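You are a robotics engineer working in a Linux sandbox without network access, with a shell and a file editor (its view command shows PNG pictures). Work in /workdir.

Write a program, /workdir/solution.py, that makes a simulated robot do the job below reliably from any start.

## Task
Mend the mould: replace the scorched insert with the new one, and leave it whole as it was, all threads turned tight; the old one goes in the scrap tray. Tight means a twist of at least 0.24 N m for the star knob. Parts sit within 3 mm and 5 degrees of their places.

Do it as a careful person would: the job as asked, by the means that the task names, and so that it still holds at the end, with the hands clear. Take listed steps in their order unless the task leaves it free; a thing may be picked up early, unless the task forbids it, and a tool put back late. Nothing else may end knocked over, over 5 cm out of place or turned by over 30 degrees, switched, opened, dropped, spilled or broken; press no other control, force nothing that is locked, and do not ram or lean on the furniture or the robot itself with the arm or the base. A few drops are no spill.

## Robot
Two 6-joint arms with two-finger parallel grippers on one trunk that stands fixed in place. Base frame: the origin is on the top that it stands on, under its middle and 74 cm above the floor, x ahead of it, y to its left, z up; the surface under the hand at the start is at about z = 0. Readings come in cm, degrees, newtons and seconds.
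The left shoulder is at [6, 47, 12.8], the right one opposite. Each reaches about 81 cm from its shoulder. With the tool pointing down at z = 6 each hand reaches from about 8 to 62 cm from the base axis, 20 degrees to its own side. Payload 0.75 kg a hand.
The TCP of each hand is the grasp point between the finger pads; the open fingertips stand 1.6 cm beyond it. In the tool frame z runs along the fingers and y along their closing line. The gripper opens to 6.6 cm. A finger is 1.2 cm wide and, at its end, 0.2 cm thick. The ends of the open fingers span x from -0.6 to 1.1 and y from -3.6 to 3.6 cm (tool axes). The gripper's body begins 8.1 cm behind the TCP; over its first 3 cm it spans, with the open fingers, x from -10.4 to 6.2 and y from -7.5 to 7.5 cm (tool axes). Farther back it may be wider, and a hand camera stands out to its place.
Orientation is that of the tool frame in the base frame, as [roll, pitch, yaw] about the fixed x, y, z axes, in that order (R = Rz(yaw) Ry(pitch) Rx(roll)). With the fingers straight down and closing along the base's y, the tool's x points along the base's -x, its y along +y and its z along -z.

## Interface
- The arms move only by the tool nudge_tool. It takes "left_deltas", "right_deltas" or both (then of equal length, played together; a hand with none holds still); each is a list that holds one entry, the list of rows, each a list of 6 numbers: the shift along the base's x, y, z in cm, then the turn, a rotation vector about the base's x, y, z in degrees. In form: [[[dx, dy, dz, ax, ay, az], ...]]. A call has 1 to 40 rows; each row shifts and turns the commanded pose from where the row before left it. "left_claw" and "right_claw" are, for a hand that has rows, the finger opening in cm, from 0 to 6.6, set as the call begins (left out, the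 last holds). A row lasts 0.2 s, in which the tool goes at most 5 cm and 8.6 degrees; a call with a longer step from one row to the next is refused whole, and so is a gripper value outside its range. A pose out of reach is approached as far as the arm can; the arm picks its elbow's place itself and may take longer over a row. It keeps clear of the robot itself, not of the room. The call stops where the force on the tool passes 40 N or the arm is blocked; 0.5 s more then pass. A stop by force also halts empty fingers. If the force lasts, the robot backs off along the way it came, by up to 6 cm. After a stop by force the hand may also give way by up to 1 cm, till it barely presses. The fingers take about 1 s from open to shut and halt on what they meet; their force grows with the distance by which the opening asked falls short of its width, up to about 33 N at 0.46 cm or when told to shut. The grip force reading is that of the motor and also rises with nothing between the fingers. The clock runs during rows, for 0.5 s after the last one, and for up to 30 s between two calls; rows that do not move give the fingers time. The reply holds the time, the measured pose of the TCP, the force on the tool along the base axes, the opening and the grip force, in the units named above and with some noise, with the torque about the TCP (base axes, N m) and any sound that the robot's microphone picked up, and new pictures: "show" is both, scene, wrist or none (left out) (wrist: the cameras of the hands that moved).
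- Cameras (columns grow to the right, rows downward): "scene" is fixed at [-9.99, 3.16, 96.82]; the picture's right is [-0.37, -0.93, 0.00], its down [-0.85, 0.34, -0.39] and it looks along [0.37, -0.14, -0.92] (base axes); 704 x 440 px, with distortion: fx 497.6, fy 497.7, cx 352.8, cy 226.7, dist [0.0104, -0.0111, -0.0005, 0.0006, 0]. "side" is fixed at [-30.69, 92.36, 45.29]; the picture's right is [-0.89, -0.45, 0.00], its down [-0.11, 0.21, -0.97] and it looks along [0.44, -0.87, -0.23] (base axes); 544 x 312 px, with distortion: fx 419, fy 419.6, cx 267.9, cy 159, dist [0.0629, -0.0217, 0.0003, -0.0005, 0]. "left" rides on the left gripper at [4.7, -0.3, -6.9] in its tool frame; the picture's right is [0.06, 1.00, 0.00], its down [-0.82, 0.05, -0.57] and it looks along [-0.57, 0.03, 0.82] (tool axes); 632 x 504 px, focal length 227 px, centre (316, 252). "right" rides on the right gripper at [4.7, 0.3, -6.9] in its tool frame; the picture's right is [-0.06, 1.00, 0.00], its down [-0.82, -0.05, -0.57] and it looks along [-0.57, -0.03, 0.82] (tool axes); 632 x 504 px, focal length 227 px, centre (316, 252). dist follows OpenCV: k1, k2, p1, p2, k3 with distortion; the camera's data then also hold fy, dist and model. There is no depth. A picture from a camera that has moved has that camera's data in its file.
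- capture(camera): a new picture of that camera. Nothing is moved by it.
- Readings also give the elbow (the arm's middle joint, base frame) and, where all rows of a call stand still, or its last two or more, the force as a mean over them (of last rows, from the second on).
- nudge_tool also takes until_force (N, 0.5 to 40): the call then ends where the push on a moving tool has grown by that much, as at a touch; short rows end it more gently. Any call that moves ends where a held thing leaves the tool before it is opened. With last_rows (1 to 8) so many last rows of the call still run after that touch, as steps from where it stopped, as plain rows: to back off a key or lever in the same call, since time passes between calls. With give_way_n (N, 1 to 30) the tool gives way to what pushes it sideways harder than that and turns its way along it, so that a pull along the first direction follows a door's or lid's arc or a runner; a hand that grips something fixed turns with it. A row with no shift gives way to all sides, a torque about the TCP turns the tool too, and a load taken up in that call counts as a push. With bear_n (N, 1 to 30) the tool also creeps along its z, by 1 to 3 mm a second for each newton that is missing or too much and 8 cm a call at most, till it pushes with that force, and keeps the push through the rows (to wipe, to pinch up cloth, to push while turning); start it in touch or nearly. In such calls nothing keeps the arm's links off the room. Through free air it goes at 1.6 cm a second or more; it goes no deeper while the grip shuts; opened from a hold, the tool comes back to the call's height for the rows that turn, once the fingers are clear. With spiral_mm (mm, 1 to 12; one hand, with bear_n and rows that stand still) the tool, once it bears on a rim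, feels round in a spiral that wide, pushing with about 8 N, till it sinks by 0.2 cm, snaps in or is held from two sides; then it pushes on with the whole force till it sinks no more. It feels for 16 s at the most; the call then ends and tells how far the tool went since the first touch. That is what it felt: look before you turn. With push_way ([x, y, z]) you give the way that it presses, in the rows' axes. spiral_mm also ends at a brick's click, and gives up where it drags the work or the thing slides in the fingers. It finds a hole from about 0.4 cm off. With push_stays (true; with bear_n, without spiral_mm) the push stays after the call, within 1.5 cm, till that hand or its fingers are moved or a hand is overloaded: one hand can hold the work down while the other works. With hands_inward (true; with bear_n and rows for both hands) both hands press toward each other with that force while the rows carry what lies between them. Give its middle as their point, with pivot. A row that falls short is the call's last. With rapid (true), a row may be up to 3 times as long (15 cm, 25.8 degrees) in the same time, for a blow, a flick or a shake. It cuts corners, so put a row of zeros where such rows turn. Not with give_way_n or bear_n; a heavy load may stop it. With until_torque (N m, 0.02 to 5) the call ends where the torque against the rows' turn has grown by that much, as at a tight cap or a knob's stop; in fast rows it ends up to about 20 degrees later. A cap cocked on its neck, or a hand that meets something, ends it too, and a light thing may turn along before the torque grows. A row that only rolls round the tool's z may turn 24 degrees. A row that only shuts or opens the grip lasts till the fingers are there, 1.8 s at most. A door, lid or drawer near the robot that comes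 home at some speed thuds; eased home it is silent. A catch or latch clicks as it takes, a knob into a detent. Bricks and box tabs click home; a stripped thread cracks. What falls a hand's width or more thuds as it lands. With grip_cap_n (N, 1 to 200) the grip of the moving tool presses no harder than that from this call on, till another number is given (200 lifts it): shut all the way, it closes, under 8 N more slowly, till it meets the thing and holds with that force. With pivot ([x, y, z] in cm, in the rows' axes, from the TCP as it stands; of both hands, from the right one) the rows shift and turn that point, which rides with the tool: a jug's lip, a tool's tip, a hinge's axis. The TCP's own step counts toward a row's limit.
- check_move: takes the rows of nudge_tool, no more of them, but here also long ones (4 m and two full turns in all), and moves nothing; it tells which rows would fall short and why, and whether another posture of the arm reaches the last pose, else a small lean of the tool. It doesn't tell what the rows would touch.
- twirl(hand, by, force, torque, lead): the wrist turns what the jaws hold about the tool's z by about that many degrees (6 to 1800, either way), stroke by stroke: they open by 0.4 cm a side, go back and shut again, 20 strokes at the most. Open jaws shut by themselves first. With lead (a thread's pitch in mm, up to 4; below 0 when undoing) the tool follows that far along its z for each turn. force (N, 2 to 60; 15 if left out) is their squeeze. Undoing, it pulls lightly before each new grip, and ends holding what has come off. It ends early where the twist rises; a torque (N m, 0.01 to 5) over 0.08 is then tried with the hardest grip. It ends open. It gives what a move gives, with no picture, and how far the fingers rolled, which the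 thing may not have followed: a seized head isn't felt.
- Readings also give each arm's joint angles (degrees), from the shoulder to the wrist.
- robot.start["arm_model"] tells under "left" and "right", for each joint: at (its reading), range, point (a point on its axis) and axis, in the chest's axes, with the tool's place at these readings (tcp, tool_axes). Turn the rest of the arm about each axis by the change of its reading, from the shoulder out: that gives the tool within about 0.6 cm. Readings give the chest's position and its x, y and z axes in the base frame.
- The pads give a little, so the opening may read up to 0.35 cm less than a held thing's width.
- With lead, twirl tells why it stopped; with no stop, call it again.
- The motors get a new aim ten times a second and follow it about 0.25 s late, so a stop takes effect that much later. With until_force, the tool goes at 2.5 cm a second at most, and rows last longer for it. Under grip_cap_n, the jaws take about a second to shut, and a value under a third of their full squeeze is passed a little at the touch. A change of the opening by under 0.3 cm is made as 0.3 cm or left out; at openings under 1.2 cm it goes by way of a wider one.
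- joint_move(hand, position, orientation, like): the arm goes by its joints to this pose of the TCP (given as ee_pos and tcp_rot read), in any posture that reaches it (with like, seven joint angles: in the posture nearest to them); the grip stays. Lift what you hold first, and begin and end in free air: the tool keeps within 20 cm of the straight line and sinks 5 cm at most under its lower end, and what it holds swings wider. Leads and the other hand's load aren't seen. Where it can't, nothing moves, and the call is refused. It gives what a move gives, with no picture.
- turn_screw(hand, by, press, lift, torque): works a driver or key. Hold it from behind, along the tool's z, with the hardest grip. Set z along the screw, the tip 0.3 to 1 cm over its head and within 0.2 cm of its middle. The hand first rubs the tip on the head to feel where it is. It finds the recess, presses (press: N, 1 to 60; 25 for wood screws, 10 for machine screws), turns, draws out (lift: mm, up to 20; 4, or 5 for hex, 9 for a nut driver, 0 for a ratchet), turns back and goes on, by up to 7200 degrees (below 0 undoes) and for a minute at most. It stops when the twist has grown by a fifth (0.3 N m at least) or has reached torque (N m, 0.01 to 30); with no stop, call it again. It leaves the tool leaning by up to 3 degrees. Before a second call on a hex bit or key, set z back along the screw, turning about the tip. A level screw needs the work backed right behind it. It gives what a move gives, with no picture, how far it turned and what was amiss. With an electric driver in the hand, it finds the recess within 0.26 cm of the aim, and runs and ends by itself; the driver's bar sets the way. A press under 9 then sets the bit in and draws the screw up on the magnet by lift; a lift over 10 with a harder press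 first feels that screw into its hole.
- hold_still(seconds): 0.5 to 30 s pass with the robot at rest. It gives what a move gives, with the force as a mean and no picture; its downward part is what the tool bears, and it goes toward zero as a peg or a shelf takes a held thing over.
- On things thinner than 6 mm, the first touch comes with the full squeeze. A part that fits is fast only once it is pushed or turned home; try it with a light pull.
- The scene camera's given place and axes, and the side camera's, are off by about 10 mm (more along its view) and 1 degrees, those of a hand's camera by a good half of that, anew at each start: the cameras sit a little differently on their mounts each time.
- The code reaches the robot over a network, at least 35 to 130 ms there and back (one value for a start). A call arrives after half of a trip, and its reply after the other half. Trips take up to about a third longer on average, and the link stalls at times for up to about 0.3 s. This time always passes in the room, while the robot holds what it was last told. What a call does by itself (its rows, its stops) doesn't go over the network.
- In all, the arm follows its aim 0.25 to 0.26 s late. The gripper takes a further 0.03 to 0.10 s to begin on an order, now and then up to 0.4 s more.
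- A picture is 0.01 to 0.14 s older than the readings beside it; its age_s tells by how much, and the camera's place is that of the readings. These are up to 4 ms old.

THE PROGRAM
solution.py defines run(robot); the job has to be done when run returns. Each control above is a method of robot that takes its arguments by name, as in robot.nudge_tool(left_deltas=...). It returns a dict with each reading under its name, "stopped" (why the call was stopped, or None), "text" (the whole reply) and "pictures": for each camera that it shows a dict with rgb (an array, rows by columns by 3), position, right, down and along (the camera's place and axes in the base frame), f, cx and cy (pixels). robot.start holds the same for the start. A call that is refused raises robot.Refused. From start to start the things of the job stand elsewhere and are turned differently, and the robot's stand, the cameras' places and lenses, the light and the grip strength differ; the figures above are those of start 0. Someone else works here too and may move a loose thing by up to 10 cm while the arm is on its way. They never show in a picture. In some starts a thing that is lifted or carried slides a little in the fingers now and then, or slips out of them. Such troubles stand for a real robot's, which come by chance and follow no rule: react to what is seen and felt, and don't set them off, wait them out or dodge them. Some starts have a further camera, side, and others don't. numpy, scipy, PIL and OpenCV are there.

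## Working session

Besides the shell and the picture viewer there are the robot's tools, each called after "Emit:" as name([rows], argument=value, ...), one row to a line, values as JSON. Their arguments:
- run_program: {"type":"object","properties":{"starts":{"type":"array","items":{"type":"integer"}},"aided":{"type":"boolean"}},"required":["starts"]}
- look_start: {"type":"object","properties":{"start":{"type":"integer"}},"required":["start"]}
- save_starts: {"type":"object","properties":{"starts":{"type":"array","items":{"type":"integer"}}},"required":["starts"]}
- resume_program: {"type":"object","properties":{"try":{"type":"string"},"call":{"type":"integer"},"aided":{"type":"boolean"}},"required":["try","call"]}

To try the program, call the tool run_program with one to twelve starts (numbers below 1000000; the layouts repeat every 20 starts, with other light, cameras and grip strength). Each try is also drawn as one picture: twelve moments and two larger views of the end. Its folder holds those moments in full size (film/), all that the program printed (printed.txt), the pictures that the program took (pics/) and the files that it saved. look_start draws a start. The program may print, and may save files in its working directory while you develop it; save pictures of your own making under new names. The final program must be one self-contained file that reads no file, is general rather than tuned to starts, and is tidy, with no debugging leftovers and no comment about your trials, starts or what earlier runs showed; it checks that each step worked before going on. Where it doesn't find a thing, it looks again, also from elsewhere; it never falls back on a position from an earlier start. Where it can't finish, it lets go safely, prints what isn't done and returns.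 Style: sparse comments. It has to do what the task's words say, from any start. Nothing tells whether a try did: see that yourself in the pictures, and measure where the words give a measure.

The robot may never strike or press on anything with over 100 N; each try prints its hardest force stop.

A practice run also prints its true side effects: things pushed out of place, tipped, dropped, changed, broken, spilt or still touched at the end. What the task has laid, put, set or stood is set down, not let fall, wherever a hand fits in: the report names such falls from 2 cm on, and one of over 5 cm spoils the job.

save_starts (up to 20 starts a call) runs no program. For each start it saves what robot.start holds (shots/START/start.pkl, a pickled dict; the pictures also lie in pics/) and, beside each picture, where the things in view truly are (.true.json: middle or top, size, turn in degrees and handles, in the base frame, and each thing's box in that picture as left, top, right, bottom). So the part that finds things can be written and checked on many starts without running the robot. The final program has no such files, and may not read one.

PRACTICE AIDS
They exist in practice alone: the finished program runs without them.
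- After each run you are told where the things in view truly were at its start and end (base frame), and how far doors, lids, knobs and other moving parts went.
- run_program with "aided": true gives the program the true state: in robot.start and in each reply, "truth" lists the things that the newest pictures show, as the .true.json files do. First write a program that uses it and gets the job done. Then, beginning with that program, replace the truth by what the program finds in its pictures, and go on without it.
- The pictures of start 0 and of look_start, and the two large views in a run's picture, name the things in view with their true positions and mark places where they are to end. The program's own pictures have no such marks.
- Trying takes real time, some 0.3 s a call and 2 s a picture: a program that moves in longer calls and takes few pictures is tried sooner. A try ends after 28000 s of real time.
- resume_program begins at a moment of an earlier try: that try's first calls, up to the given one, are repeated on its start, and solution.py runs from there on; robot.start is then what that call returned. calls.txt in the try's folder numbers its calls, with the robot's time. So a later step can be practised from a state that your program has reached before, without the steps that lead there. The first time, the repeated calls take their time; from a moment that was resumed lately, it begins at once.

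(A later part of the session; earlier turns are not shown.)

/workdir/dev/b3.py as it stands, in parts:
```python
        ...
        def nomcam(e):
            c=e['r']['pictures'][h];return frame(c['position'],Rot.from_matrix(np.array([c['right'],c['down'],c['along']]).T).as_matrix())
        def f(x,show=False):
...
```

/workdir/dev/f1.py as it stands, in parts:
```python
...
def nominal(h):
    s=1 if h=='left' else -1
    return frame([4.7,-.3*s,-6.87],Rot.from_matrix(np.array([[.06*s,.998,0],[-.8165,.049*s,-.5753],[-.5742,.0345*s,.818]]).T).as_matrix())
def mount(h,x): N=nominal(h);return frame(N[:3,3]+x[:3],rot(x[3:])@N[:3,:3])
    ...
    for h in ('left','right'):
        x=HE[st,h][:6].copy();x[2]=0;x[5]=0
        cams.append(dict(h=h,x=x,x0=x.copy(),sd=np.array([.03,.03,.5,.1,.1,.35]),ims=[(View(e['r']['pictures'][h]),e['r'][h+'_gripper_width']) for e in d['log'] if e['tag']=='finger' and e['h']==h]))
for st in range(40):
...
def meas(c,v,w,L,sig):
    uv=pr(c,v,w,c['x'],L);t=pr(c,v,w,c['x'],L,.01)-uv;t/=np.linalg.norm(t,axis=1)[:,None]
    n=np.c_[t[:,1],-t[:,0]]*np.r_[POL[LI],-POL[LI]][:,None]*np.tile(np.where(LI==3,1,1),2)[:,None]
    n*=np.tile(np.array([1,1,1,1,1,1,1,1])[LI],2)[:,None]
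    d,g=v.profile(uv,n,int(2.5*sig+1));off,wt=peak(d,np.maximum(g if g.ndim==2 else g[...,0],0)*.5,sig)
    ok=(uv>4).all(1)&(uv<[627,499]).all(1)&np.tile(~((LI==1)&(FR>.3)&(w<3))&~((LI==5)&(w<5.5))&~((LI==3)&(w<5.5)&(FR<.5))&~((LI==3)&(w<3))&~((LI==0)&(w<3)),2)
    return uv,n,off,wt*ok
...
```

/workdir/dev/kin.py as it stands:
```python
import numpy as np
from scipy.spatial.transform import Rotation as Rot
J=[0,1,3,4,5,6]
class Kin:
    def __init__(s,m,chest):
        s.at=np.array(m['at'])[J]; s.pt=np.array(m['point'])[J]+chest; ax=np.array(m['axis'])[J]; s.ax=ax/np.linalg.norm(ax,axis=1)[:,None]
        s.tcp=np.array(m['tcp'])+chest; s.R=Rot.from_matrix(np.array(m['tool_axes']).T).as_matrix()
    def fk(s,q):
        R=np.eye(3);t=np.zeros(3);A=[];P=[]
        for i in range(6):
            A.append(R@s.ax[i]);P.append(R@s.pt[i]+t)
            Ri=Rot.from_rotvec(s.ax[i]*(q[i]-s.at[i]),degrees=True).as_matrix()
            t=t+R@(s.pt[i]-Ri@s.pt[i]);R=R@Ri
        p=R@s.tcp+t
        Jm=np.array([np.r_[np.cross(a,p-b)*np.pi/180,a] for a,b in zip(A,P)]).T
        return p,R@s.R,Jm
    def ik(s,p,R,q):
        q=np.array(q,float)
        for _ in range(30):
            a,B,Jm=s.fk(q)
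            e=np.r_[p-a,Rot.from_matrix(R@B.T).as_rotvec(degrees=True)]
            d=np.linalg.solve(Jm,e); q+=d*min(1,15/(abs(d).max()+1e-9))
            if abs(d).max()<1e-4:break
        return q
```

View /workdir/m1.png

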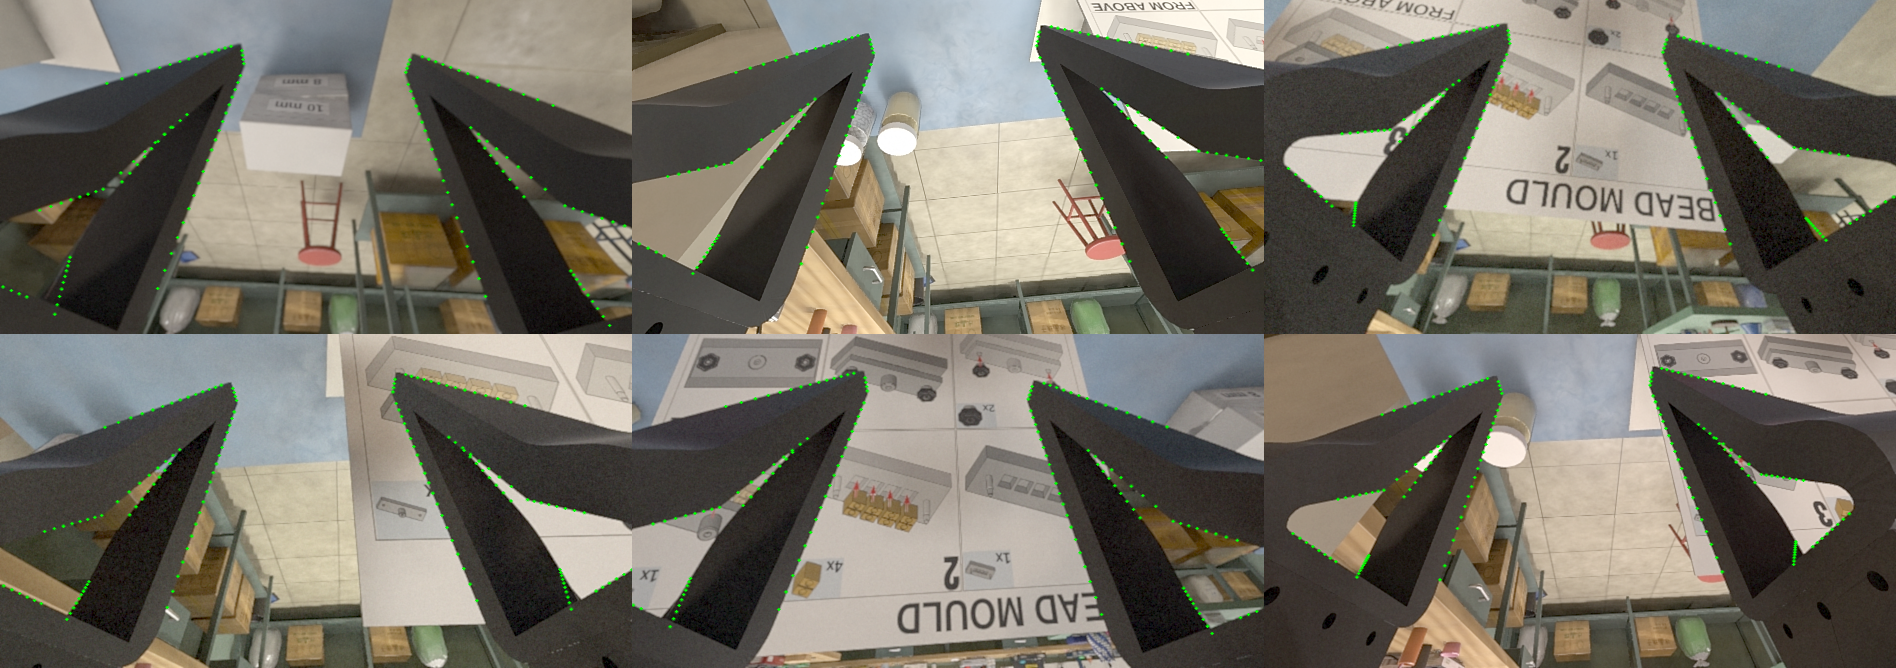

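```bash
cd /workdir/dev; sed -i 's/x\[2\]=0;x\[5\]=0/x[1]-=4.7*np.radians(x[5]);x[2]=0;x[5]=0/; s/&~((LI==0)&(w<3))/\&~((LI==0)\&(w<3))\&(LI!=6)/' f1.py; python3 f1.py | tail -17 | cut -c1-420 | head -15
cd /workdir; cat > solution.py <<'EOF'
import numpy as np, pickle, os, sys
sys.path.insert(0,'/workdir/dev')
from kin import *
LOG=[]
def down(yaw,tx=0,ty=0):
    return (Rot.from_euler('z',yaw,degrees=True)*Rot.from_euler('xy',[tx,ty],degrees=True)*Rot.from_euler('xyz',[180,0,180],degrees=True)).as_matrix()
def run(robot):
    r=robot.start
    def pose(r,h): return np.array(r[h+'_ee_pos']), Rot.from_euler('xyz',r[h+'_tcp_rot'],degrees=True).as_matrix()
    cmd={h:pose(r,h) for h in ('left','right')}
    def go(h,p,R,still=2):
        p0,R0=cmd[h]; d=np.array(p)-p0; w=Rot.from_matrix(R@R0.T).as_rotvec(degrees=True)
        n=max(1,int(np.ceil(max(np.linalg.norm(d)/2.5,np.linalg.norm(w)/7))))
        r=robot.nudge_tool(**{h+'_deltas':[[list(map(float,np.r_[d,w]/n))]*n+[[0]*6]*still]})
        cmd[h]=(np.array(p,float),R)
        return r
    for h,s in (('left',1),('right',-1)): go(h,[22,s*33,24],down(0))
    for h,s,p in (('left',1,[26,3,13]),('right',-1,[21,-12,13])):
        K=Kin(robot.start['arm_model'][h],np.array([0,0,12.8]))
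        r=go(h,p,down(-s*50));q=np.array(r[h+'_joint angles'])[J];q0=K.ik(*cmd[h],q)
        amp=np.array([1,2,1.3,1.3,1.3,1.3])
        for t in list(np.arange(1,9)/8)+list(1-np.arange(1,17)/8)+list(-1+np.arange(1,17)/8)+[1]*4:
            qc=q0+amp*t;r=go(h,*K.fk(qc)[:2]);q=K.ik(*pose(r,h),qc)
            LOG.append((h,qc,q,np.array(r[h+'_joint angles'])[J],K.fk(q)[2],np.r_[r[h+'_mean force'],r[h+'_moment']]))
        go(h,[22,s*33,24],down(0))
    pickle.dump(LOG,open('log.pkl','wb'))
EOF
```

```text
79 80
[[0.643, 0.009, 1.568, -0.117, -0.003, 1.545], [0.855, 0.225, 1.39, 1.62, 1.88, -2.399], [-0.255, 0.035, 1.274, -2.513, 0.649, -4.921], [0.508, 0.428, -1.894, 0.95, 0.616, -4.114], [0.952, 0.615, -4.273, 1.596, 0.698, -4.968], [-0.291, 1.238, -1.586, -0.935, 2.001, -3.193], [-1.045, 1.961, -3.6, 0.277, 0.308, -5.5], [0.593, 0.762, -5.567, 1.699, 0.781, -5.562]]
left [ 0.75 -0.06  0.    0.14 -0.06  0.  ] [ 0.01  0.05 -0.98  0.1   0.14  0.09] [-0.   -0.02  0.   -0.06 -0.01 -0.07] 0.51 0.24
right [-0.85 -0.11  0.    0.37  0.19  0.  ] [ 0.03 -0.09  0.25 -0.19 -0.07 -0.17] [ 0.01  0.02 -0.    0.05 -0.05  0.08] 0.46 0.23
left [ 0.17  0.46  0.    0.12 -0.28  0.  ] [ 0.05  0.04  0.32  0.23 -0.07  0.24] [-0.   -0.03  0.   -0.08  0.04 -0.13] 0.51 0.23
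right [ 0.23  0.18  0.   -0.15  0.33  0.  ] [ 0.01 -0.01  0.16 -0.07 -0.11  0.29] [ 0.    0.    0.    0.01 -0.04  0.02] 0.50 0.22
left [-0.51  0.5   0.   -0.    0.33  0.  ] [ 0.01  0.02  0.23  0.07 -0.22 -0.22] [ 0.   -0.02  0.   -0.05 -0.02 -0.08] 0.49 0.21
right [0.37 0.48 0.   0.67 0.51 0.  ] [-0.03 -0.06 -0.63 -0.03  0.07 -0.11] [ 0.01 -0.04  0.01 -0.14 -0.15 -0.14] 0.44 0.28
left [-1.    0.12  0.    0.31 -0.37  0.  ] [-0.01  0.    0.9  -0.03 -0.08 -0.42] [-0.   -0.01 -0.01 -0.04  0.07 -0.04] 0.43 0.22
right [-0.59 -0.58  0.   -0.04  0.53  0.  ] [-0.02 -0.02  0.43  0.04 -0.13  0.11] [ 0.01  0.02  0.    0.06 -0.06  0.09] 0.45 0.22
left [ 0.56 -0.06  0.   -0.03  0.27  0.  ] [ 0.01  0.03  0.03 -0.13 -0.22  0.07] [-0.   -0.01  0.   -0.02 -0.01 -0.05] 0.49 0.21
right [-0.56  0.43  0.    0.04 -0.43  0.  ] [ 0.03 -0.06  0.29  0.31 -0.2  -0.64] [-0.01  0.02 -0.    0.03  0.12  0.13] 0.48 0.24
left [-0.31 -0.32  0.    0.09  0.2   0.  ] [ 0.01  0.05 -0.72  0.07 -0.22  0.07] [-0.01 -0.01  0.01 -0.07  0.04 -0.06] 0.58 0.18
right [ 0.21 -0.22  0.   -0.07  0.44  0.  ] [-0.02 -0.02 -0.54  0.07 -0.1  -0.07] [ 0.    0.01  0.01  0.04 -0.02  0.03] 0.53 0.20
[-0.07  0.01  0.    0.01  0.09 -0.02] [0.49 0.33 0.54 0.28 0.26 0.27] [0.28 0.33 0.34 0.39 0.39 0.39 0.39 0.39 0.39 0.4  0.4  0.4  0.4  0.4  0.41 0.41 0.41 0.42 0.42 0.42 0.42 0.42 0.43 0.43 0.44 0.44 0.44 0.44 0.45 0.45 0.45 0.45 0.45 0.45 0.45 0.46 0.46 0.46 0.46
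```

Emit:
run_program(starts=[0,2])

```text
start 0: the program ran to its end; ended at 128 s after 94 calls; force stops 0; side effects: none; picture: runs/005_start0/film.png
truly, at the start (base frame, cm): insert middle [14.7, -15.0, 1.2], turned 101.0 degrees; mould top plate middle [21.0, -1.0, 5.6], turned -90.0 degrees; star knob middle [21.0, 6.4, 6.3], turned -90.0 degrees; star knob middle [21.0, -8.4, 6.3], turned -90.0 degrees; scrap tray top [25.6, -27.3, 0.4], turned -100.0 degrees; leaflet middle [46.4, -2.2, 13.3], turned -102.0 degrees; mould bolster middle [21.0, -1.0, 3.1], turned -90.0 degrees; stock jar middle [56.8, -44.0, 5.5], turned 130.0 degrees; stock jar middle [58.0, -54.0, 5.5], turned 90.0 degrees; scrap tray middle [25.6, -27.3, 1.4], turned -100.0 degrees
truly, at the end (base frame, cm): insert middle [14.7, -15.0, 1.2], turned 101.0 degrees; mould top plate middle [21.0, -1.0, 5.6], turned -90.0 degrees; star knob middle [21.0, 6.4, 6.3], turned -90.0 degrees; star knob middle [21.0, -8.4, 6.3], turned -90.0 degrees; scrap tray top [25.6, -27.3, 0.4], turned -100.0 degrees; scrap tray middle [25.6, -27.3, 1.4], turned -100.0 degrees; mould bolster middle [21.0, -1.0, 3.1], turned -90.0 degrees; stock jar middle [56.8, -44.0, 5.5], turned 130.0 degrees; leaflet middle [46.4, -2.2, 13.3], turned -102.0 degrees; stock box middle [56.5, 49.6, 7.5], turned -92.0 degrees; stock box middle [56.5, 50.0, 2.5], turned -85.0 degrees

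start 2: the program ran to its end; ended at 124 s after 94 calls; force stops 0; side effects: none; picture: runs/005_start2/film.png
truly, at the start (base frame, cm): insert middle [8.1, 5.8, 1.2], turned -127.0 degrees; mould top plate middle [26.0, 4.0, 5.6], turned -90.0 degrees; star knob middle [26.0, 11.4, 6.3], turned -90.0 degrees; star knob middle [26.0, -3.4, 6.3], turned -90.0 degrees; scrap tray top [26.9, -15.0, 0.4], turned -71.0 degrees; leaflet middle [49.1, 9.4, 13.3], turned -96.0 degrees; scrap tray middle [26.9, -15.0, 1.4], turned -71.0 degrees; mould bolster middle [26.0, 4.0, 3.1], turned -90.0 degrees; stock jar middle [61.8, -39.0, 5.5], turned 130.0 degrees
truly, at the end (base frame, cm): insert middle [8.1, 5.8, 1.2], turned -127.0 degrees; mould top plate middle [26.0, 4.0, 5.6], turned -90.0 degrees; star knob middle [26.0, 11.4, 6.3], turned -90.0 degrees; star knob middle [26.0, -3.4, 6.3], turned -90.0 degrees; scrap tray top [26.9, -15.0, 0.4], turned -71.0 degrees; scrap tray middle [26.9, -15.0, 1.4], turned -71.0 degrees; mould bolster middle [26.0, 4.0, 3.1], turned -90.0 degrees; leaflet middle [49.1, 9.4, 13.3], turned -96.0 degrees; stock jar middle [61.8, -39.0, 5.5], turned 130.0 degrees
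```

```bash
cd /workdir/dev; python3 -c "import matplotlib; print(matplotlib.__version__)"; cat > plot.py <<'EOF'
import numpy as np,cv2
def plot(series,w=300,h=220,title=''):
    im=np.full((h,w,3),255,np.uint8);A=np.vstack([np.c_[x,y] for x,y in series]);lo=A.min(0);hi=A.max(0)+1e-9
    for (x,y),c in zip(series,[(255,0,0),(0,0,255),(0,150,0),(0,0,0),(200,0,200),(0,160,160)]):
        P=((np.c_[x,y]-lo)/(hi-lo)*[w-20,-(h-40)]+[10,h-20]).astype(np.int32);cv2.polylines(im,[P],False,c,1,cv2.LINE_AA)
        for p in P:cv2.circle(im,tuple(map(int,p)),2,c,-1)
    cv2.putText(im,'%s y %.2f..%.2f x %.1f..%.1f'%(title,lo[1],hi[1],lo[0],hi[0]),(3,12),0,.4,(0,0,0),1,cv2.LINE_AA);return im
EOF
python3 -c "
import pickle
from plot import *
from PIL import Image
rows=[]
for st in (0,2):
  L=pickle.load(open(f'../runs/005_start{st}/log.pkl','rb'))
  for h in ('left','right'):
    A=[l for l in L if l[0]==h];qc=np.array([l[1] for l in A]);q=np.array([l[2] for l in A])
    tau=np.array([l[4][:3].T@l[5][:3]*180/np.pi/100+l[4][3:].T@l[5][3:] for l in A])
    rows.append(np.hstack([plot([(qc[:,j],q[:,j]-qc[:,j])],title=f'{st}{h[0]} e{j}') for j in range(6)]))
    if st==0 and h=='left': T=np.hstack([plot([(q[:,j]-qc[:,j],tau[:,j])],title=f'tau{j}') for j in range(6)])
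Image.fromarray(np.vstack(rows+[T])).save('../m1.png')"
```

```text
Traceback (most recent call last):
  File "<string>", line 1, in <module>
    import matplotlib; print(matplotlib.__version__)
    ^^^^^^^^^^^^^^^^^
ModuleNotFoundError: No module named 'matplotlib'
```

View /workdir/m1.png

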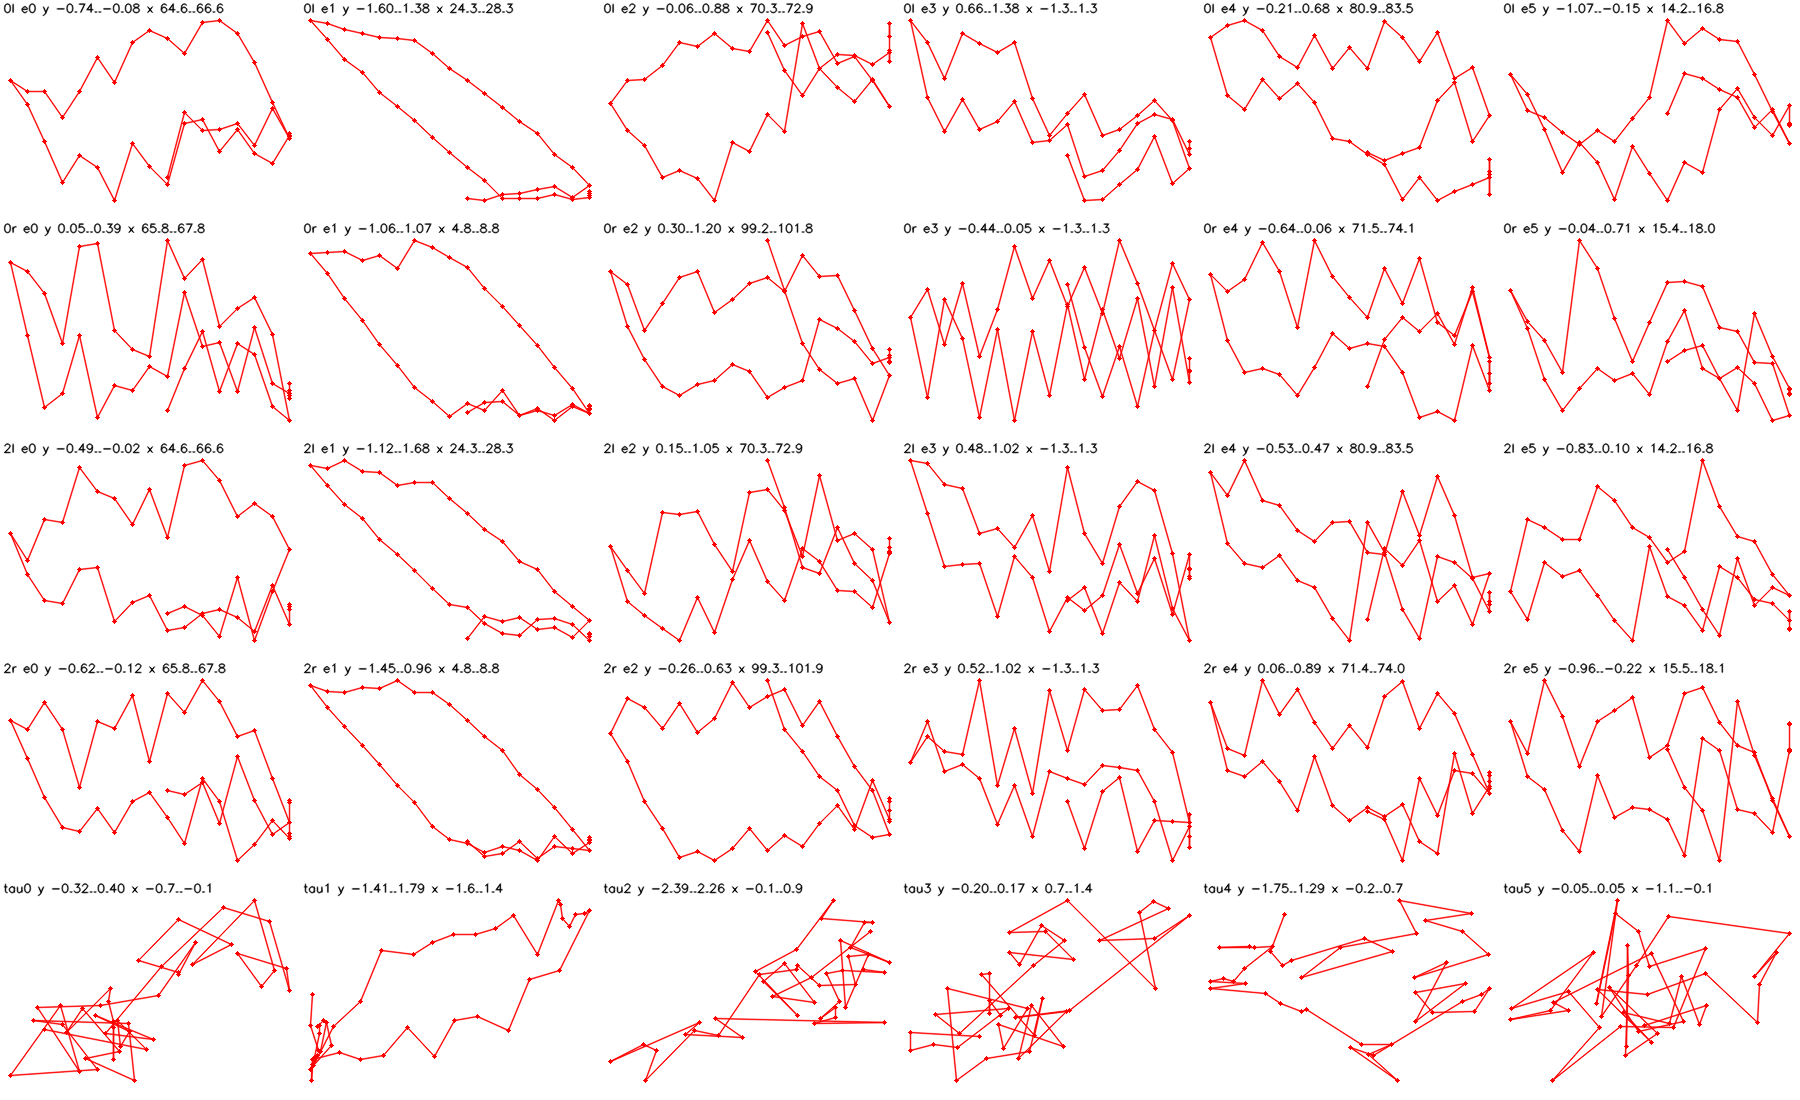

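```bash
cd /workdir/dev; cat > core.py <<'EOF'
import cv2
import numpy as np
from scipy.spatial import ConvexHull
from scipy.spatial.transform import Rotation

inv = np.linalg.inv
norm = np.linalg.norm


def note(*words):
    pass


# ---------------------------------------------------------------- poses (cm, degrees)

def rot(vector):
    return Rotation.from_rotvec(vector, degrees=True).as_matrix()


def turn_of(R):
    return Rotation.from_matrix(R).as_rotvec(degrees=True)


def frame(p=(0, 0, 0), R=None):
    T = np.eye(4)
    T[:3, 3] = p
    if R is not None:
        T[:3, :3] = R
    return T


def twist(x):
    return frame(x[:3], rot(x[3:]))


def untwist(T):
    return np.r_[T[:3, 3], turn_of(T[:3, :3])]


def upright(x, y, z=0.0, yaw=0.0):
    return frame([x, y, z], rot([0, 0, yaw]))


def hand_down(p, yaw, lean=0.0):
    """Fingers down; at yaw 0 they close along y and the camera looks ahead."""
    return frame(p, rot([0, 0, yaw]) @ rot([0, 180 + lean, 0]))


def apply(T, points):
    return np.asarray(points, float) @ T[:3, :3].T + T[:3, 3]


def shifted(T, by):
    return frame(T[:3, 3] + by, T[:3, :3])


def gap(A, B):
    """Shift and turn, in base axes, that take pose A to pose B."""
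    return np.r_[B[:3, 3] - A[:3, 3], turn_of(B[:3, :3] @ A[:3, :3].T)]


def moved(T, x):
    return frame(T[:3, 3] + x[:3], rot(x[3:]) @ T[:3, :3])


def yaw_of(T):
    return np.degrees(np.arctan2(-T[0, 1], T[1, 1]))


def tilt_of(T):
    return np.degrees(np.arccos(np.clip(abs(T[2, 2]), 0, 1)))


def wrap(angle, period=360.0):
    return (angle + period / 2) % period - period / 2


# ---------------------------------------------------------------- shapes

class Prism:
    """An outline drawn up from z0 to z1."""

    def __init__(self, outline, z0, z1, smooth=False, step=0.3):
        self.outline, self.z0, self.z1, self.smooth, self.step = np.array(outline, float), z0, z1, smooth, step
        self.corners = np.vstack([np.c_[self.outline, np.full(len(outline), z)] for z in (z0, z1)])
        self.planes = planes_of(self.corners)

    def edges(self, eye):
        """Points and directions of the edges that face the eye."""
        a = self.outline
        along = np.roll(a, -1, 0) - a
        length = norm(along, axis=1)
        along = along / length[:, None]
        offset = ((eye[:2] - a) * np.c_[along[:, 1], -along[:, 0]]).sum(1)
        front = offset > 0
        span = np.arctan2(eye[2] - self.z0, offset) - np.arctan2(eye[2] - self.z1, offset)
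        wide = front & (span > 0.014)
        count = np.maximum(1, (length / self.step).astype(int))
        side = np.repeat(np.arange(len(a)), count)
        share = (np.arange(len(side)) - np.repeat(np.cumsum(count) - count, count) + 0.5) / count[side]
        xy = a[side] + along[side] * (length[side] * share)[:, None]
        flat = np.c_[along[side], np.zeros(len(side))]
        top = front[side] | (eye[2] > self.z1)
        foot = wide[side] | (eye[2] < self.z0)
        points = [np.c_[xy, np.full(len(xy), self.z1)][top], np.c_[xy, np.full(len(xy), self.z0)][foot]]
        ways = [flat[top], flat[foot]]
        posts = (front != np.roll(front, 1)) if self.smooth else (wide | np.roll(wide, 1))
        n = max(1, int((self.z1 - self.z0) / self.step))
        for corner in a[posts]:
            points.append(np.c_[np.tile(corner, (n, 1)), self.z0 + (np.arange(n) + 0.5) / n * (self.z1 - self.z0)])
            ways.append(np.tile([0, 0, 1.0], (n, 1)))
        return np.vstack(points), np.vstack(ways)


def planes_of(corners):
    return np.unique(np.round(ConvexHull(corners).equations, 6), axis=0)


def box(x, y, z0, z1, at=(0, 0), step=0.3):
    return Prism(np.array([[-1, -1], [1, -1], [1, 1], [-1, 1]]) * [x / 2, y / 2] + at, z0, z1, step=step)


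def disc(radius, z0, z1, at=(0, 0), n=24, lobe=0.0):
    a = np.arange(n) * 2 * np.pi / n
    r = radius + lobe * np.cos(6 * a)
    return Prism(np.c_[r * np.cos(a), r * np.sin(a)] + at, z0, z1, smooth=True)


def hidden(points, eye, planes, grow):
    """Which points have the convex body, grown by a margin, between them and the eye."""
    start = planes[:, :3] @ eye + planes[:, 3] - grow
    slope = (points - eye) @ planes[:, :3].T
    with np.errstate(divide='ignore', invalid='ignore'):
        t = -start / slope
    return np.where(slope < 0, t, 0).max(1).clip(0) < np.where(slope > 0, t, 1).min(1).clip(None, 1)


# Silhouette edges of one finger, from its inner face outward: ends, samples, bright side.
FINGER_EDGES = [
    ([0.643, 0.009, 1.568], [-0.117, -0.003, 1.545], 4, 1),
    ([0.855, 0.225, 1.390], [1.620, 1.880, -2.399], 14, -1),
    ([-0.255, 0.035, 1.274], [-2.513, 0.649, -4.921], 20, 1),
    ([0.508, 0.428, -1.894], [0.950, 0.616, -4.114], 8, 1),
    ([0.952, 0.615, -4.273], [1.596, 0.698, -4.968], 8, 1),
    ([-0.291, 1.238, -1.586], [-0.935, 2.001, -3.193], 8, -1),
    ([0.593, 0.762, -5.567], [1.699, 0.781, -5.562], 8, -1),
]
FINGER_BODY = np.array([[0.8, 0, 1.6], [-0.25, 0, 1.6], [0.8, 0.2, 1.6], [-0.25, 0.2, 1.6], [1.65, 1.95, -2.4],
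                        [-1.5, 2, -3], [-2.6, 0.55, -5], [1.2, 0.45, -5], [1.9, 4.2, -4.4], [-2, 4.2, -4.4],
                        [1.9, 4.2, -7], [-2.6, 0.6, -7]])


# ---------------------------------------------------------------- pictures

class View:
    """A picture with its camera pose and the bodies that may hide things in it."""

    def __init__(self, picture):
        self.rgb, self.f = picture['rgb'], picture['f']
        self.centre = np.array([picture['cx'], picture['cy']]) - 0.5
        self.size = np.array(self.rgb.shape[1::-1])
        axes = np.array([picture['right'], picture['down'], picture['along']]).T
        self.pose = frame(picture['position'], Rotation.from_matrix(axes).as_matrix())
        self.blocks = []
        colour = cv2.GaussianBlur(self.rgb.astype(np.float32), (0, 0), 0.7)
        r, g, b = colour.transpose(2, 0, 1)
        light = colour.mean(2) + 25
        self.features = np.dstack([np.log(light), (b - r) / light, (g - (r + b) / 2) / light])

    def pixels(self, local):
        return local[..., :2] / np.maximum(local[..., 2:], 0.1) * self.f + self.centre

    def project(self, points):
        return self.pixels(apply(inv(self.pose), points))

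    def rays(self, uv):
        uv = np.asarray(uv, float)
        return np.concatenate([(uv - self.centre) / self.f, np.ones(uv.shape[:-1] + (1,))], -1) @ self.pose[:3, :3].T

    def on_level(self, uv, z):
        ray, eye = self.rays(uv), self.pose[:3, 3]
        return eye + ray * ((z - eye[2]) / np.minimum(ray[..., 2:], -1e-3))

    def sees(self, points, blocks=(), margin=5):
        """Which base-frame points lie in the picture with nothing known before them."""
        local = apply(inv(self.pose), points)
        uv = self.pixels(local)
        ok = (local[:, 2] > 2) & (uv > margin).all(1) & (uv < self.size - 1 - margin).all(1)
        for T, planes in list(self.blocks) + list(blocks):
            back = inv(T)
            ok[ok] = ~hidden(apply(back, points[ok]), apply(back, self.pose[:3, 3]), planes, 0.12)
        return ok

    def across(self, uv, normal, reach):
        """Change of the features along each normal, in half-pixel steps."""
        d = np.arange(-reach - 1, reach + 1.01, 0.5)
        tangent = np.c_[-normal[:, 1], normal[:, 0]]
        total = 0
        for k in (-1.5, 0, 1.5):
            at = ((uv + k * tangent)[:, None] + d[None, :, None] * normal[:, None]).astype(np.float32)
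            total = total + cv2.remap(self.features, at[..., 0], at[..., 1], cv2.INTER_LINEAR,
                                      borderMode=cv2.BORDER_REPLICATE)
        return d[2:-2], (total[:, 3:-1] - total[:, 1:-3]) / 3


def blocks_of(shape, T):
    return [(T, prism.planes) for prism in shape]


def seen_edges(view, shape, T, blocks):
    eye = apply(inv(T), view.pose[:3, 3])
    edges = [prism.edges(eye) for prism in shape]
    points, ways = (np.vstack(part) for part in zip(*edges))
    owner = np.repeat(np.arange(len(shape)), [len(e[0]) for e in edges])
    ok = view.sees(apply(T, points), blocks)
    for k, prism in enumerate(shape):
        if prism.z1 > prism.z0 + 0.02:
            test = ok & (owner != k)
            ok[test] = ~hidden(points[test], eye, prism.planes, -0.01)
    return points[ok], ways[ok]


def edge_normals(project, points, ways):
    uv = project(points)
    tangent = project(points + 0.01 * ways) - uv
    tangent /= norm(tangent, axis=1)[:, None] + 1e-12
    return uv, np.c_[tangent[:, 1], -tangent[:, 0]]


def nearest_peak(d, change, sigma):
    strength = (change / (change + 0.06)) ** 2
    peak = np.zeros_like(strength)
    peak[:, 1:-1] = (change[:, 1:-1] >= change[:, 2:]) & (change[:, 1:-1] > change[:, :-2])
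    score = peak * strength * np.exp(-0.5 * (d / sigma) ** 2)
    k, i = np.clip(score.argmax(1), 1, len(d) - 2), np.arange(len(change))
    a, b, c = change[i, k - 1], change[i, k], change[i, k + 1]
    return d[k] + 0.25 * np.clip((c - a) / np.maximum(2 * b - a - c, 1e-6), -1, 1), strength[i, k] * (score[i, k] > 0)


def robust_step(J, offset, weight, sigma, prior, x):
    step = np.zeros(len(x))
    for _ in range(6):
        w = weight / (1 + ((offset - J @ step) / (0.5 * sigma)) ** 2) / sigma ** 2
        H = J.T @ (J * w[:, None]) + prior
        step = np.linalg.solve(H, J.T @ (w * offset) - prior @ x)
    return step, float((weight * (abs(offset - J @ step) < 1)).mean())


class Fit:
    def __init__(self, pose, match=0.0, count=0, cost=0.0):
        self.pose, self.match, self.count, self.cost = pose, match, count, cost


def fit_shape(view, shape, guess, spread, blocks=(), start=None, about=None, sigmas=(5, 3.5, 2.5, 1.5, 1, 1)):
    """Lay the shape's edges on those of the picture. Spread holds in the axes and at the origin of `about`."""
    about = guess if about is None else about
    rest, to_camera = inv(about) @ guess, inv(view.pose) @ about
    x = np.zeros(6) if start is None else untwist(inv(about) @ start @ inv(rest))
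    prior = np.diag(np.array(spread, float) ** -2)
    for sigma in sigmas:
        points, ways = seen_edges(view, shape, about @ twist(x) @ rest, blocks)
        if len(points) < 12:
            return Fit(guess)
        T = to_camera @ twist(x) @ rest
        uv, normal = edge_normals(lambda P: view.pixels(apply(T, P)), points, ways)
        d, change = view.across(uv, normal, int(2.5 * sigma + 1))
        offset, weight = nearest_peak(d, norm(change, axis=2), sigma)
        J = np.array([((view.pixels(apply(to_camera @ twist(x + 1e-3 * e) @ rest, points)) - uv) * normal).sum(1)
                      for e in np.eye(6)]).T * 1e3
        step, match = robust_step(J, offset, weight, sigma, prior, x)
        x = x + step
    return Fit(about @ twist(x) @ rest, match, len(points), float(x @ prior @ x))


def edge_maps(view, pad):
    """Blurred edge strength for twelve directions of the edge's normal."""
    if getattr(view, 'maps', (None,))[0] != pad:
        f = cv2.GaussianBlur(view.features, (0, 0), 1.2)
        gx, gy = cv2.Sobel(f, -1, 1, 0) / 8, cv2.Sobel(f, -1, 0, 1) / 8
        xx, xy, yy = (gx * gx).sum(2), (gx * gy).sum(2), (gy * gy).sum(2)
        size = [np.sqrt(np.maximum(xx * c * c + 2 * xy * c * s + yy * s * s, 0))
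                for c, s in ((np.float32(np.cos(a)), np.float32(np.sin(a))) for a in np.arange(12) * np.pi / 12)]
        pure = [np.maximum(size[k] - size[k - 6], 0) for k in range(12)]
        view.maps = pad, [np.pad(cv2.GaussianBlur(g / (g + 0.03), (0, 0), 1.5), pad) for g in pure]
    return view.maps[1]


def slide_shape(view, shape, poses, reach, blocks=()):
    """Slide each pose across the picture to its best place; best first."""
    pad, found = 60, []
    maps, reach = edge_maps(view, pad), min(int(reach), pad)
    for T in poses:
        points, ways = seen_edges(view, shape, T, blocks)
        if len(points) < 12:
            continue
        uv, normal = edge_normals(lambda P: view.project(apply(T, P)), points, ways)
        bins = np.round(np.arctan2(normal[:, 1], normal[:, 0]) / np.pi * 12).astype(int) % 12
        corner = np.round(uv).astype(int) + pad - reach
        score = sum(maps[k][v:v + 2 * reach + 1, u:u + 2 * reach + 1] for (u, v), k in zip(corner, bins)) / len(bins)
        v, u = np.unravel_index(score.argmax(), score.shape)
        depth = np.median(apply(inv(view.pose) @ T, points)[:, 2])
        found.append((score.max(), shifted(T, view.pose[:3, :2] @ [u - reach, v - reach] * depth / view.f)))
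    return [T for _, T in sorted(found, key=lambda item: -item[0])]


def fit_mount(views, nominal):
    """The hand camera's true place in the tool frame, from the open fingers' outlines."""
    spread = np.array([0.6, 0.5, 0.6, 0.3, 0.3, 0.3])
    share = np.concatenate([(np.arange(n) + 0.5) / n for _, _, n, _ in FINGER_EDGES])
    a, b, _, bright = (np.repeat(part, [e[2] for e in FINGER_EDGES], 0) for part in zip(*FINGER_EDGES))
    mirror = np.array([1, -1, 1])
    ways = np.vstack([(b - a) * mirror, b - a])

    def outline(view):
        points = a + share[:, None] * (b - a) + [0, view.opening / 2, 0]
        return np.vstack([points * mirror, points])

    def normals(view, x):
        uv, normal = edge_normals(lambda P: view.pixels(apply(inv(moved(nominal, x)), P)), outline(view), ways)
        return uv, normal * np.r_[bright, -bright][:, None]

    view = views[0]
    light = cv2.GaussianBlur(view.features[..., 0], (0, 0), 2.5)
    grid = np.mgrid[-1.8:1.9:0.2, -1.6:1.7:0.2, -1.8:1.9:0.3].reshape(3, -1).T
    uv = view.pixels((outline(view) - nominal[:3, 3] - grid[:, None]) @ nominal[:3, :3])
    normal = normals(view, np.zeros(6))[1]
    out, into = (np.clip(uv + k * normal, 0, view.size - 1).astype(int) for k in (4, -4))
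    contrast = np.clip(light[out[..., 1], out[..., 0]] - light[into[..., 1], into[..., 0]], -0.3, 0.3).mean(1)
    x = np.r_[grid[contrast.argmax()], 0, 0, 0]
    for sigma in (6, 4, 3, 2, 1.5, 1, 1):
        J, offset, weight = [], [], []
        for view in views:
            uv, normal = normals(view, x)
            d, change = view.across(uv, normal, int(2.5 * sigma + 1))
            at, strength = nearest_peak(d, 0.5 * np.maximum(change[..., 0], 0), sigma)
            J.append(np.array([((normals(view, x + 1e-3 * e)[0] - uv) * normal).sum(1) for e in np.eye(6)]).T * 1e3)
            offset.append(at)
            weight.append(strength * ((uv > 4) & (uv < view.size - 5)).all(1))
        step, match = robust_step(np.vstack(J), np.concatenate(offset), np.concatenate(weight), sigma,
                                  np.diag(spread ** -2), x)
        x = x + step
    return moved(nominal, x), match


# ---------------------------------------------------------------- arms

class Chain:
    """Kinematics of one arm."""
    JOINTS = [0, 1, 3, 4, 5, 6]

    def __init__(self, model, chest):
        self.zero = np.array(model['at'])[self.JOINTS]
        self.limits = np.array(model['range'])[self.JOINTS]
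        self.points = apply(chest, np.array(model['point'])[self.JOINTS])
        axes = np.array(model['axis'])[self.JOINTS] @ chest[:3, :3].T
        self.axes = axes / norm(axes, axis=1)[:, None]
        self.tool = chest @ frame(model['tcp'], Rotation.from_matrix(np.array(model['tool_axes']).T).as_matrix())

    def forward(self, q):
        T, axes, points = np.eye(4), [], []
        for axis, point, R in zip(self.axes, self.points, rot(self.axes * (q - self.zero)[:, None])):
            axes.append(T[:3, :3] @ axis)
            points.append(apply(T, point))
            T = T @ frame(point - R @ point, R)
        T = T @ self.tool
        return T, np.c_[np.radians(np.cross(axes, T[:3, 3] - np.array(points))), axes].T

    def solve(self, goal, q):
        """Joint angles for the pose, near q; None if it is out of reach."""
        for _ in range(60):
            T, J = self.forward(q)
            miss = gap(T, goal)
            if abs(miss).max() < 2e-3:
                return q
            step = J.T @ np.linalg.solve(J @ J.T + 1e-5 * np.eye(6), miss)
            q = q + step * min(1, 15 / abs(step).max())
        return None


class Arm:
    """One arm. `read` is what its motors tell, `pose` where the hand truly is."""

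    def __init__(self, robot, name):
        start = robot.start
        self.robot, self.name, self.side = robot, name, 1 if name == 'left' else -1
        self.chain = Chain(start['arm_model'][name], frame(start['chest position'], np.array(start['chest axes']).T))
        self.error = np.zeros(6)
        self.take(start)
        self.command = self.read
        self.aimed = self.q
        self.play = np.array([0.25, 1.9, 0.55, 0.15, 0.4, 0.3])
        self.lag_up, self.lag_down = -self.play / 2, self.play / 2
        s = self.side
        axes = np.array([[0.06 * s, 0.998, 0], [-0.8165, 0.049 * s, -0.5753], [-0.5742, 0.0345 * s, 0.818]]).T
        self.mount = frame([4.7, -0.3 * s, -6.87], Rotation.from_matrix(axes).as_matrix())

    def take(self, reply):
        value = lambda key: reply[self.name + '_' + key]
        self.reply = reply
        self.read = frame(value('ee_pos'), Rotation.from_euler('xyz', value('tcp_rot'), degrees=True).as_matrix())
        angles = np.array(value('joint angles'))[Chain.JOINTS]
        exact = self.chain.solve(self.read, angles)
        self.q = angles if exact is None else exact
        self.opening = value('gripper_width')
        self.force = np.array(reply.get(self.name + '_mean force', value('contact_force')))
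        return reply

    @property
    def pose(self):
        return moved(self.read, self.error)

    def reading_for(self, pose):
        return frame(pose[:3, 3] - self.error[:3], rot(-self.error[3:]) @ pose[:3, :3])

    def view_of(self, picture):
        view = View(picture)
        view.opening, view.tool = self.opening, self.pose
        view.pose = self.pose @ self.mount
        body = FINGER_BODY + [0, self.opening / 2, 0]
        view.blocks = [(self.pose, planes_of(body * [1, s, 1])) for s in (1, -1)]
        return view

    def look(self):
        reply = self.robot.nudge_tool(show='wrist', **{self.name + '_deltas': [[[0.0] * 6]]})
        return self.view_of(self.take(reply)['pictures'][self.name])

    def play_rows(self, poses, still=1, claw=None, **options):
        """Command the poses in turn."""
        rows = []
        for pose in poses:
            step = gap(self.command, pose)
            n = int(max(norm(step[:3]) / 4.8, norm(step[3:]) / 8.3)) + 1
            rows += [list(map(float, step / n))] * n
            self.command = pose
        rows += [[0.0] * 6] * still
        if claw is not None:
            options[self.name + '_claw'] = float(claw)
        for k in range(0, len(rows), 40):
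            self.take(self.robot.nudge_tool(**{self.name + '_deltas': [rows[k:k + 40]]}, **options))
            if self.reply['stopped']:
                note('stopped', self.reply['stopped'])
                self.command, self.aimed = self.read, self.q
                return False
        return True

    def go(self, *goals, speed=2.0, free=True, **options):
        """Move in straight lines through true poses, taking up each joint's play on the way."""
        q, here, before = self.q, self.read, self.q
        lag, poses = self.q - self.aimed, []
        for goal in map(self.reading_for, goals):
            way = gap(here, goal)
            n = int(max(norm(way[:3]) / speed, norm(way[3:]) / 7.5)) + 1
            for k in range(1, n + 1):
                after = self.chain.solve(moved(here, way * k / n), q)
                if after is None:
                    raise ValueError('out of reach')
                last, q = after - q, after
                lag = lag + np.clip(abs(last) / 0.1, 0, 1) * (np.where(last > 0, self.lag_up, self.lag_down) - lag)
                poses.append(self.chain.forward(q - lag)[0])
            here = goal
        self.aimed = q - lag
        done = self.play_rows(poses, **options)
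        if done and free:
            self.learn_play(self.q - before, last)
        return done

    def learn_play(self, travel, last):
        lag = self.q - self.aimed
        far = abs(travel).max() > 6
        for j in range(6):
            way = np.sign(last[j]) if far and abs(last[j]) > 0.15 else np.sign(travel[j]) * (abs(travel[j]) > 0.2)
            near, other = (self.lag_up, self.lag_down) if way > 0 else (self.lag_down, self.lag_up)
            if way:
                change = (1.0 if j == 1 else 0.5) * (lag[j] - near[j])
                near[j] += change
                other[j] += change * (far or j != 1)
        self.lag_up, self.lag_down = np.minimum(self.lag_up, lag), np.maximum(self.lag_down, lag)
        excess = np.maximum(self.lag_down - self.lag_up - self.play * [1.3, 1.7, 1.3, 1.3, 1.3, 1.3], 0)
        at_top = lag > (self.lag_up + self.lag_down) / 2
        self.lag_up, self.lag_down = self.lag_up + excess * at_top, self.lag_down - excess * ~at_top

    def settle(self, goal, across=0.06, height=0.12, angle=0.8, tries=12):
        """Correct until the hand rests within the limits; the joints stick and slip."""
        for k in range(tries + 1):
            miss = gap(self.pose, goal)
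            note('settle', self.name, miss)
            ease = 1 + max(0, k - 5) / 6
            if norm(miss[:2]) < across * ease and abs(miss[2]) < height * ease and norm(miss[3:]) < angle * ease:
                return True
            if k < tries:
                self.go(goal)
        return False

    def claw(self, opening, rows=6, **options):
        self.play_rows([], still=rows, claw=opening, **options)
        return self.opening
EOF
cat > dbg.py <<'EOF'
import numpy as np,cv2,pickle,os
from PIL import Image
np.set_printoptions(precision=2,suppress=True,linewidth=200)
def logger(fn='log.txt'):
    f=open(fn,'a')
    def note(*a):
        print(*[('%.2f'%x if isinstance(x,(float,np.floating)) else x) for x in a],file=f,flush=True)
    return note
def draw(C,view,items,sc=2,blocks=()):
    im=cv2.resize(view.rgb,None,fx=sc,fy=sc,interpolation=cv2.INTER_CUBIC)
    for (shape,T),col in zip(items,[(0,255,0),(255,0,255),(0,255,255),(255,255,0),(255,0,0)]*3):
        P,_=C.seen_edges(view,shape,T,blocks)
        for u in view.project(C.apply(T,P)): cv2.circle(im,tuple(map(int,np.round(((u+.5)*sc-.5)*16))),14,col,-1,cv2.LINE_AA,4)
    return im
def save(im,fn): Image.fromarray(im).save(fn)
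def grid(ims,cols):
    ims=list(ims)+[np.zeros_like(ims[0])]*(-len(ims)%cols)
    return np.vstack([np.hstack(ims[k:k+cols]) for k in range(0,len(ims),cols)])
EOF
cat > exp.py <<'EOF'
import core,dbg
from core import *
BOL=[box(9,19,0,2.6)];PL=[box(5.6,18.4,3.8,5.2),disc(1.2,5.2,7.5)]
class Ex:
    def __init__(s,robot,M):
        s.note=core.note=dbg.logger();s.robot=robot;s.M=M;s.L=Arm(robot,'left');s.R=Arm(robot,'right');s.n=0
    def calib(s,a):
        a.go(hand_down([22,a.side*33,22],0));a.go(hand_down([14,a.side*28,12],-a.side*40));v=[a.look()];a.claw(5.2);v.append(a.look());a.claw(6.6)
        a.mount,m=fit_mount(v,a.mount);s.note('mount',a.mount[:3,3],m);a.go(hand_down([22,a.side*30,18],0))
    def loc(s,a,shape,first=False,blocks=()):
        v=a.look()
        st=slide_shape(v,shape,[s.M@twist(np.array([0,0,0,0,0,y])) for y in (-4,0,4)],45)[:3] if first else [None]
        f=max((fit_shape(v,shape,s.M,[1,1,1,4,4,4] if first else [.2,.2,.2,.7,.7,.7],blocks,start=t,about=frame(a.pose[:3,3])) for t in st),key=lambda f:f.match)
        true=s.M@inv(f.pose)@a.pose;a.error=gap(a.read,true);s.note('loc',a.name,a.error,f.match,f.count,'pose',a.pose[:3,3]-s.M[:3,3]);return v
    def truth(s,r,names=('star knob','mould top plate','scorched insert','insert','mould bolster')):
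        for t in r.get('truth',[]):
            if t['name'] in names: s.note('   T',t['name'],t['centre'],t['yaw'],t['tilt'],t['foot_top_z'],{k:v for k,v in t.items() if k not in('name','centre','yaw','tilt','foot_top_z','size','box')})
    def state(s,a,tag):
        s.note(tag,'pose',a.pose[:3,3]-s.M[:3,3],'yaw',yaw_of(a.pose),'tilt',tilt_of(a.pose),'w',a.opening,'F',a.force,a.reply[a.name+'_moment'],a.reply[a.name+'_grip_force'],a.reply['stopped'],a.reply['time'])
    def extra(s,r):
        s.note('   '+' | '.join(l for l in r['text'].split('\n') if not l.startswith(('left_','right_','chest','time'))))
EOF
cd ..; cat > solution.py <<'EOF'
import sys;sys.path.insert(0,'/workdir/dev')
from exp import *
def run(robot):
    c=[t['centre'] for t in robot.start['truth'] if t['name']=='mould top plate'][0]
    E=Ex(robot,upright(c[0],c[1]));M=E.M[:3,3]
    for a in (E.L,E.R): E.calib(a)
    a=E.R;k=M+[0,-7.4,0]
    a.go(hand_down(k+[0,0,14],60));E.loc(a,BOL+PL,True)
    a.go(hand_down(k+[0,0,10.5],60));E.loc(a,BOL+PL)
    a.settle(hand_down(k+[0,0,9.5],60));E.loc(a,BOL+PL)
    a.claw(4.4)
    a.settle(hand_down(k+[0,0,7.5],60));E.loc(a,BOL+PL);E.state(a,'before grip')
    a.claw(0,grip_cap_n=15);E.state(a,'grip');E.loc(a,BOL+PL);E.truth(a.reply)
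    for i in range(6):
        r=a.take(robot.twirl(hand='right',by=-360,force=20,lead=-1.25));E.extra(r);E.state(a,'twirl');a.look();E.truth(a.reply,('star knob',))
        if a.opening<3.4: break
EOF
```

```text
(no output)
```

Emit:
run_program(starts=[0], aided=true)

```text
start 0: the program ran to its end; ended at 424 s after 44 calls; force stops 0; side effects: none; picture: runs/006_start0/film.png
truly, at the start (base frame, cm): insert middle [14.7, -15.0, 1.2], turned 101.0 degrees; mould top plate middle [21.0, -1.0, 5.6], turned -90.0 degrees; star knob middle [21.0, 6.4, 6.3], turned -90.0 degrees; star knob middle [21.0, -8.4, 6.3], turned -90.0 degrees; scrap tray top [25.6, -27.3, 0.4], turned -100.0 degrees; leaflet middle [46.4, -2.2, 13.3], turned -102.0 degrees; mould bolster middle [21.0, -1.0, 3.1], turned -90.0 degrees; stock jar middle [56.8, -44.0, 5.5], turned 130.0 degrees; stock jar middle [58.0, -54.0, 5.5], turned 90.0 degrees; scrap tray middle [25.6, -27.3, 1.4], turned -100.0 degrees
truly, at the end (base frame, cm): insert middle [14.7, -15.0, 1.2], turned 101.0 degrees; mould top plate middle [21.0, -1.0, 5.6], turned -90.0 degrees; star knob middle [21.0, 6.4, 6.3], turned -90.0 degrees; star knob middle [21.0, -8.4, 7.0], turned -72.0 degrees; scrap tray top [25.6, -27.3, 0.4], turned -100.0 degrees; mould bolster middle [21.0, -1.0, 3.1], turned -90.0 degrees; scrap tray middle [25.6, -27.3, 1.4], turned -100.0 degrees; leaflet middle [46.4, -2.2, 13.3], turned -102.0 degrees; stock box middle [56.5, 49.6, 7.5], turned -92.0 degrees; stock box middle [56.5, 50.0, 2.5], turned -85.0 degrees
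```

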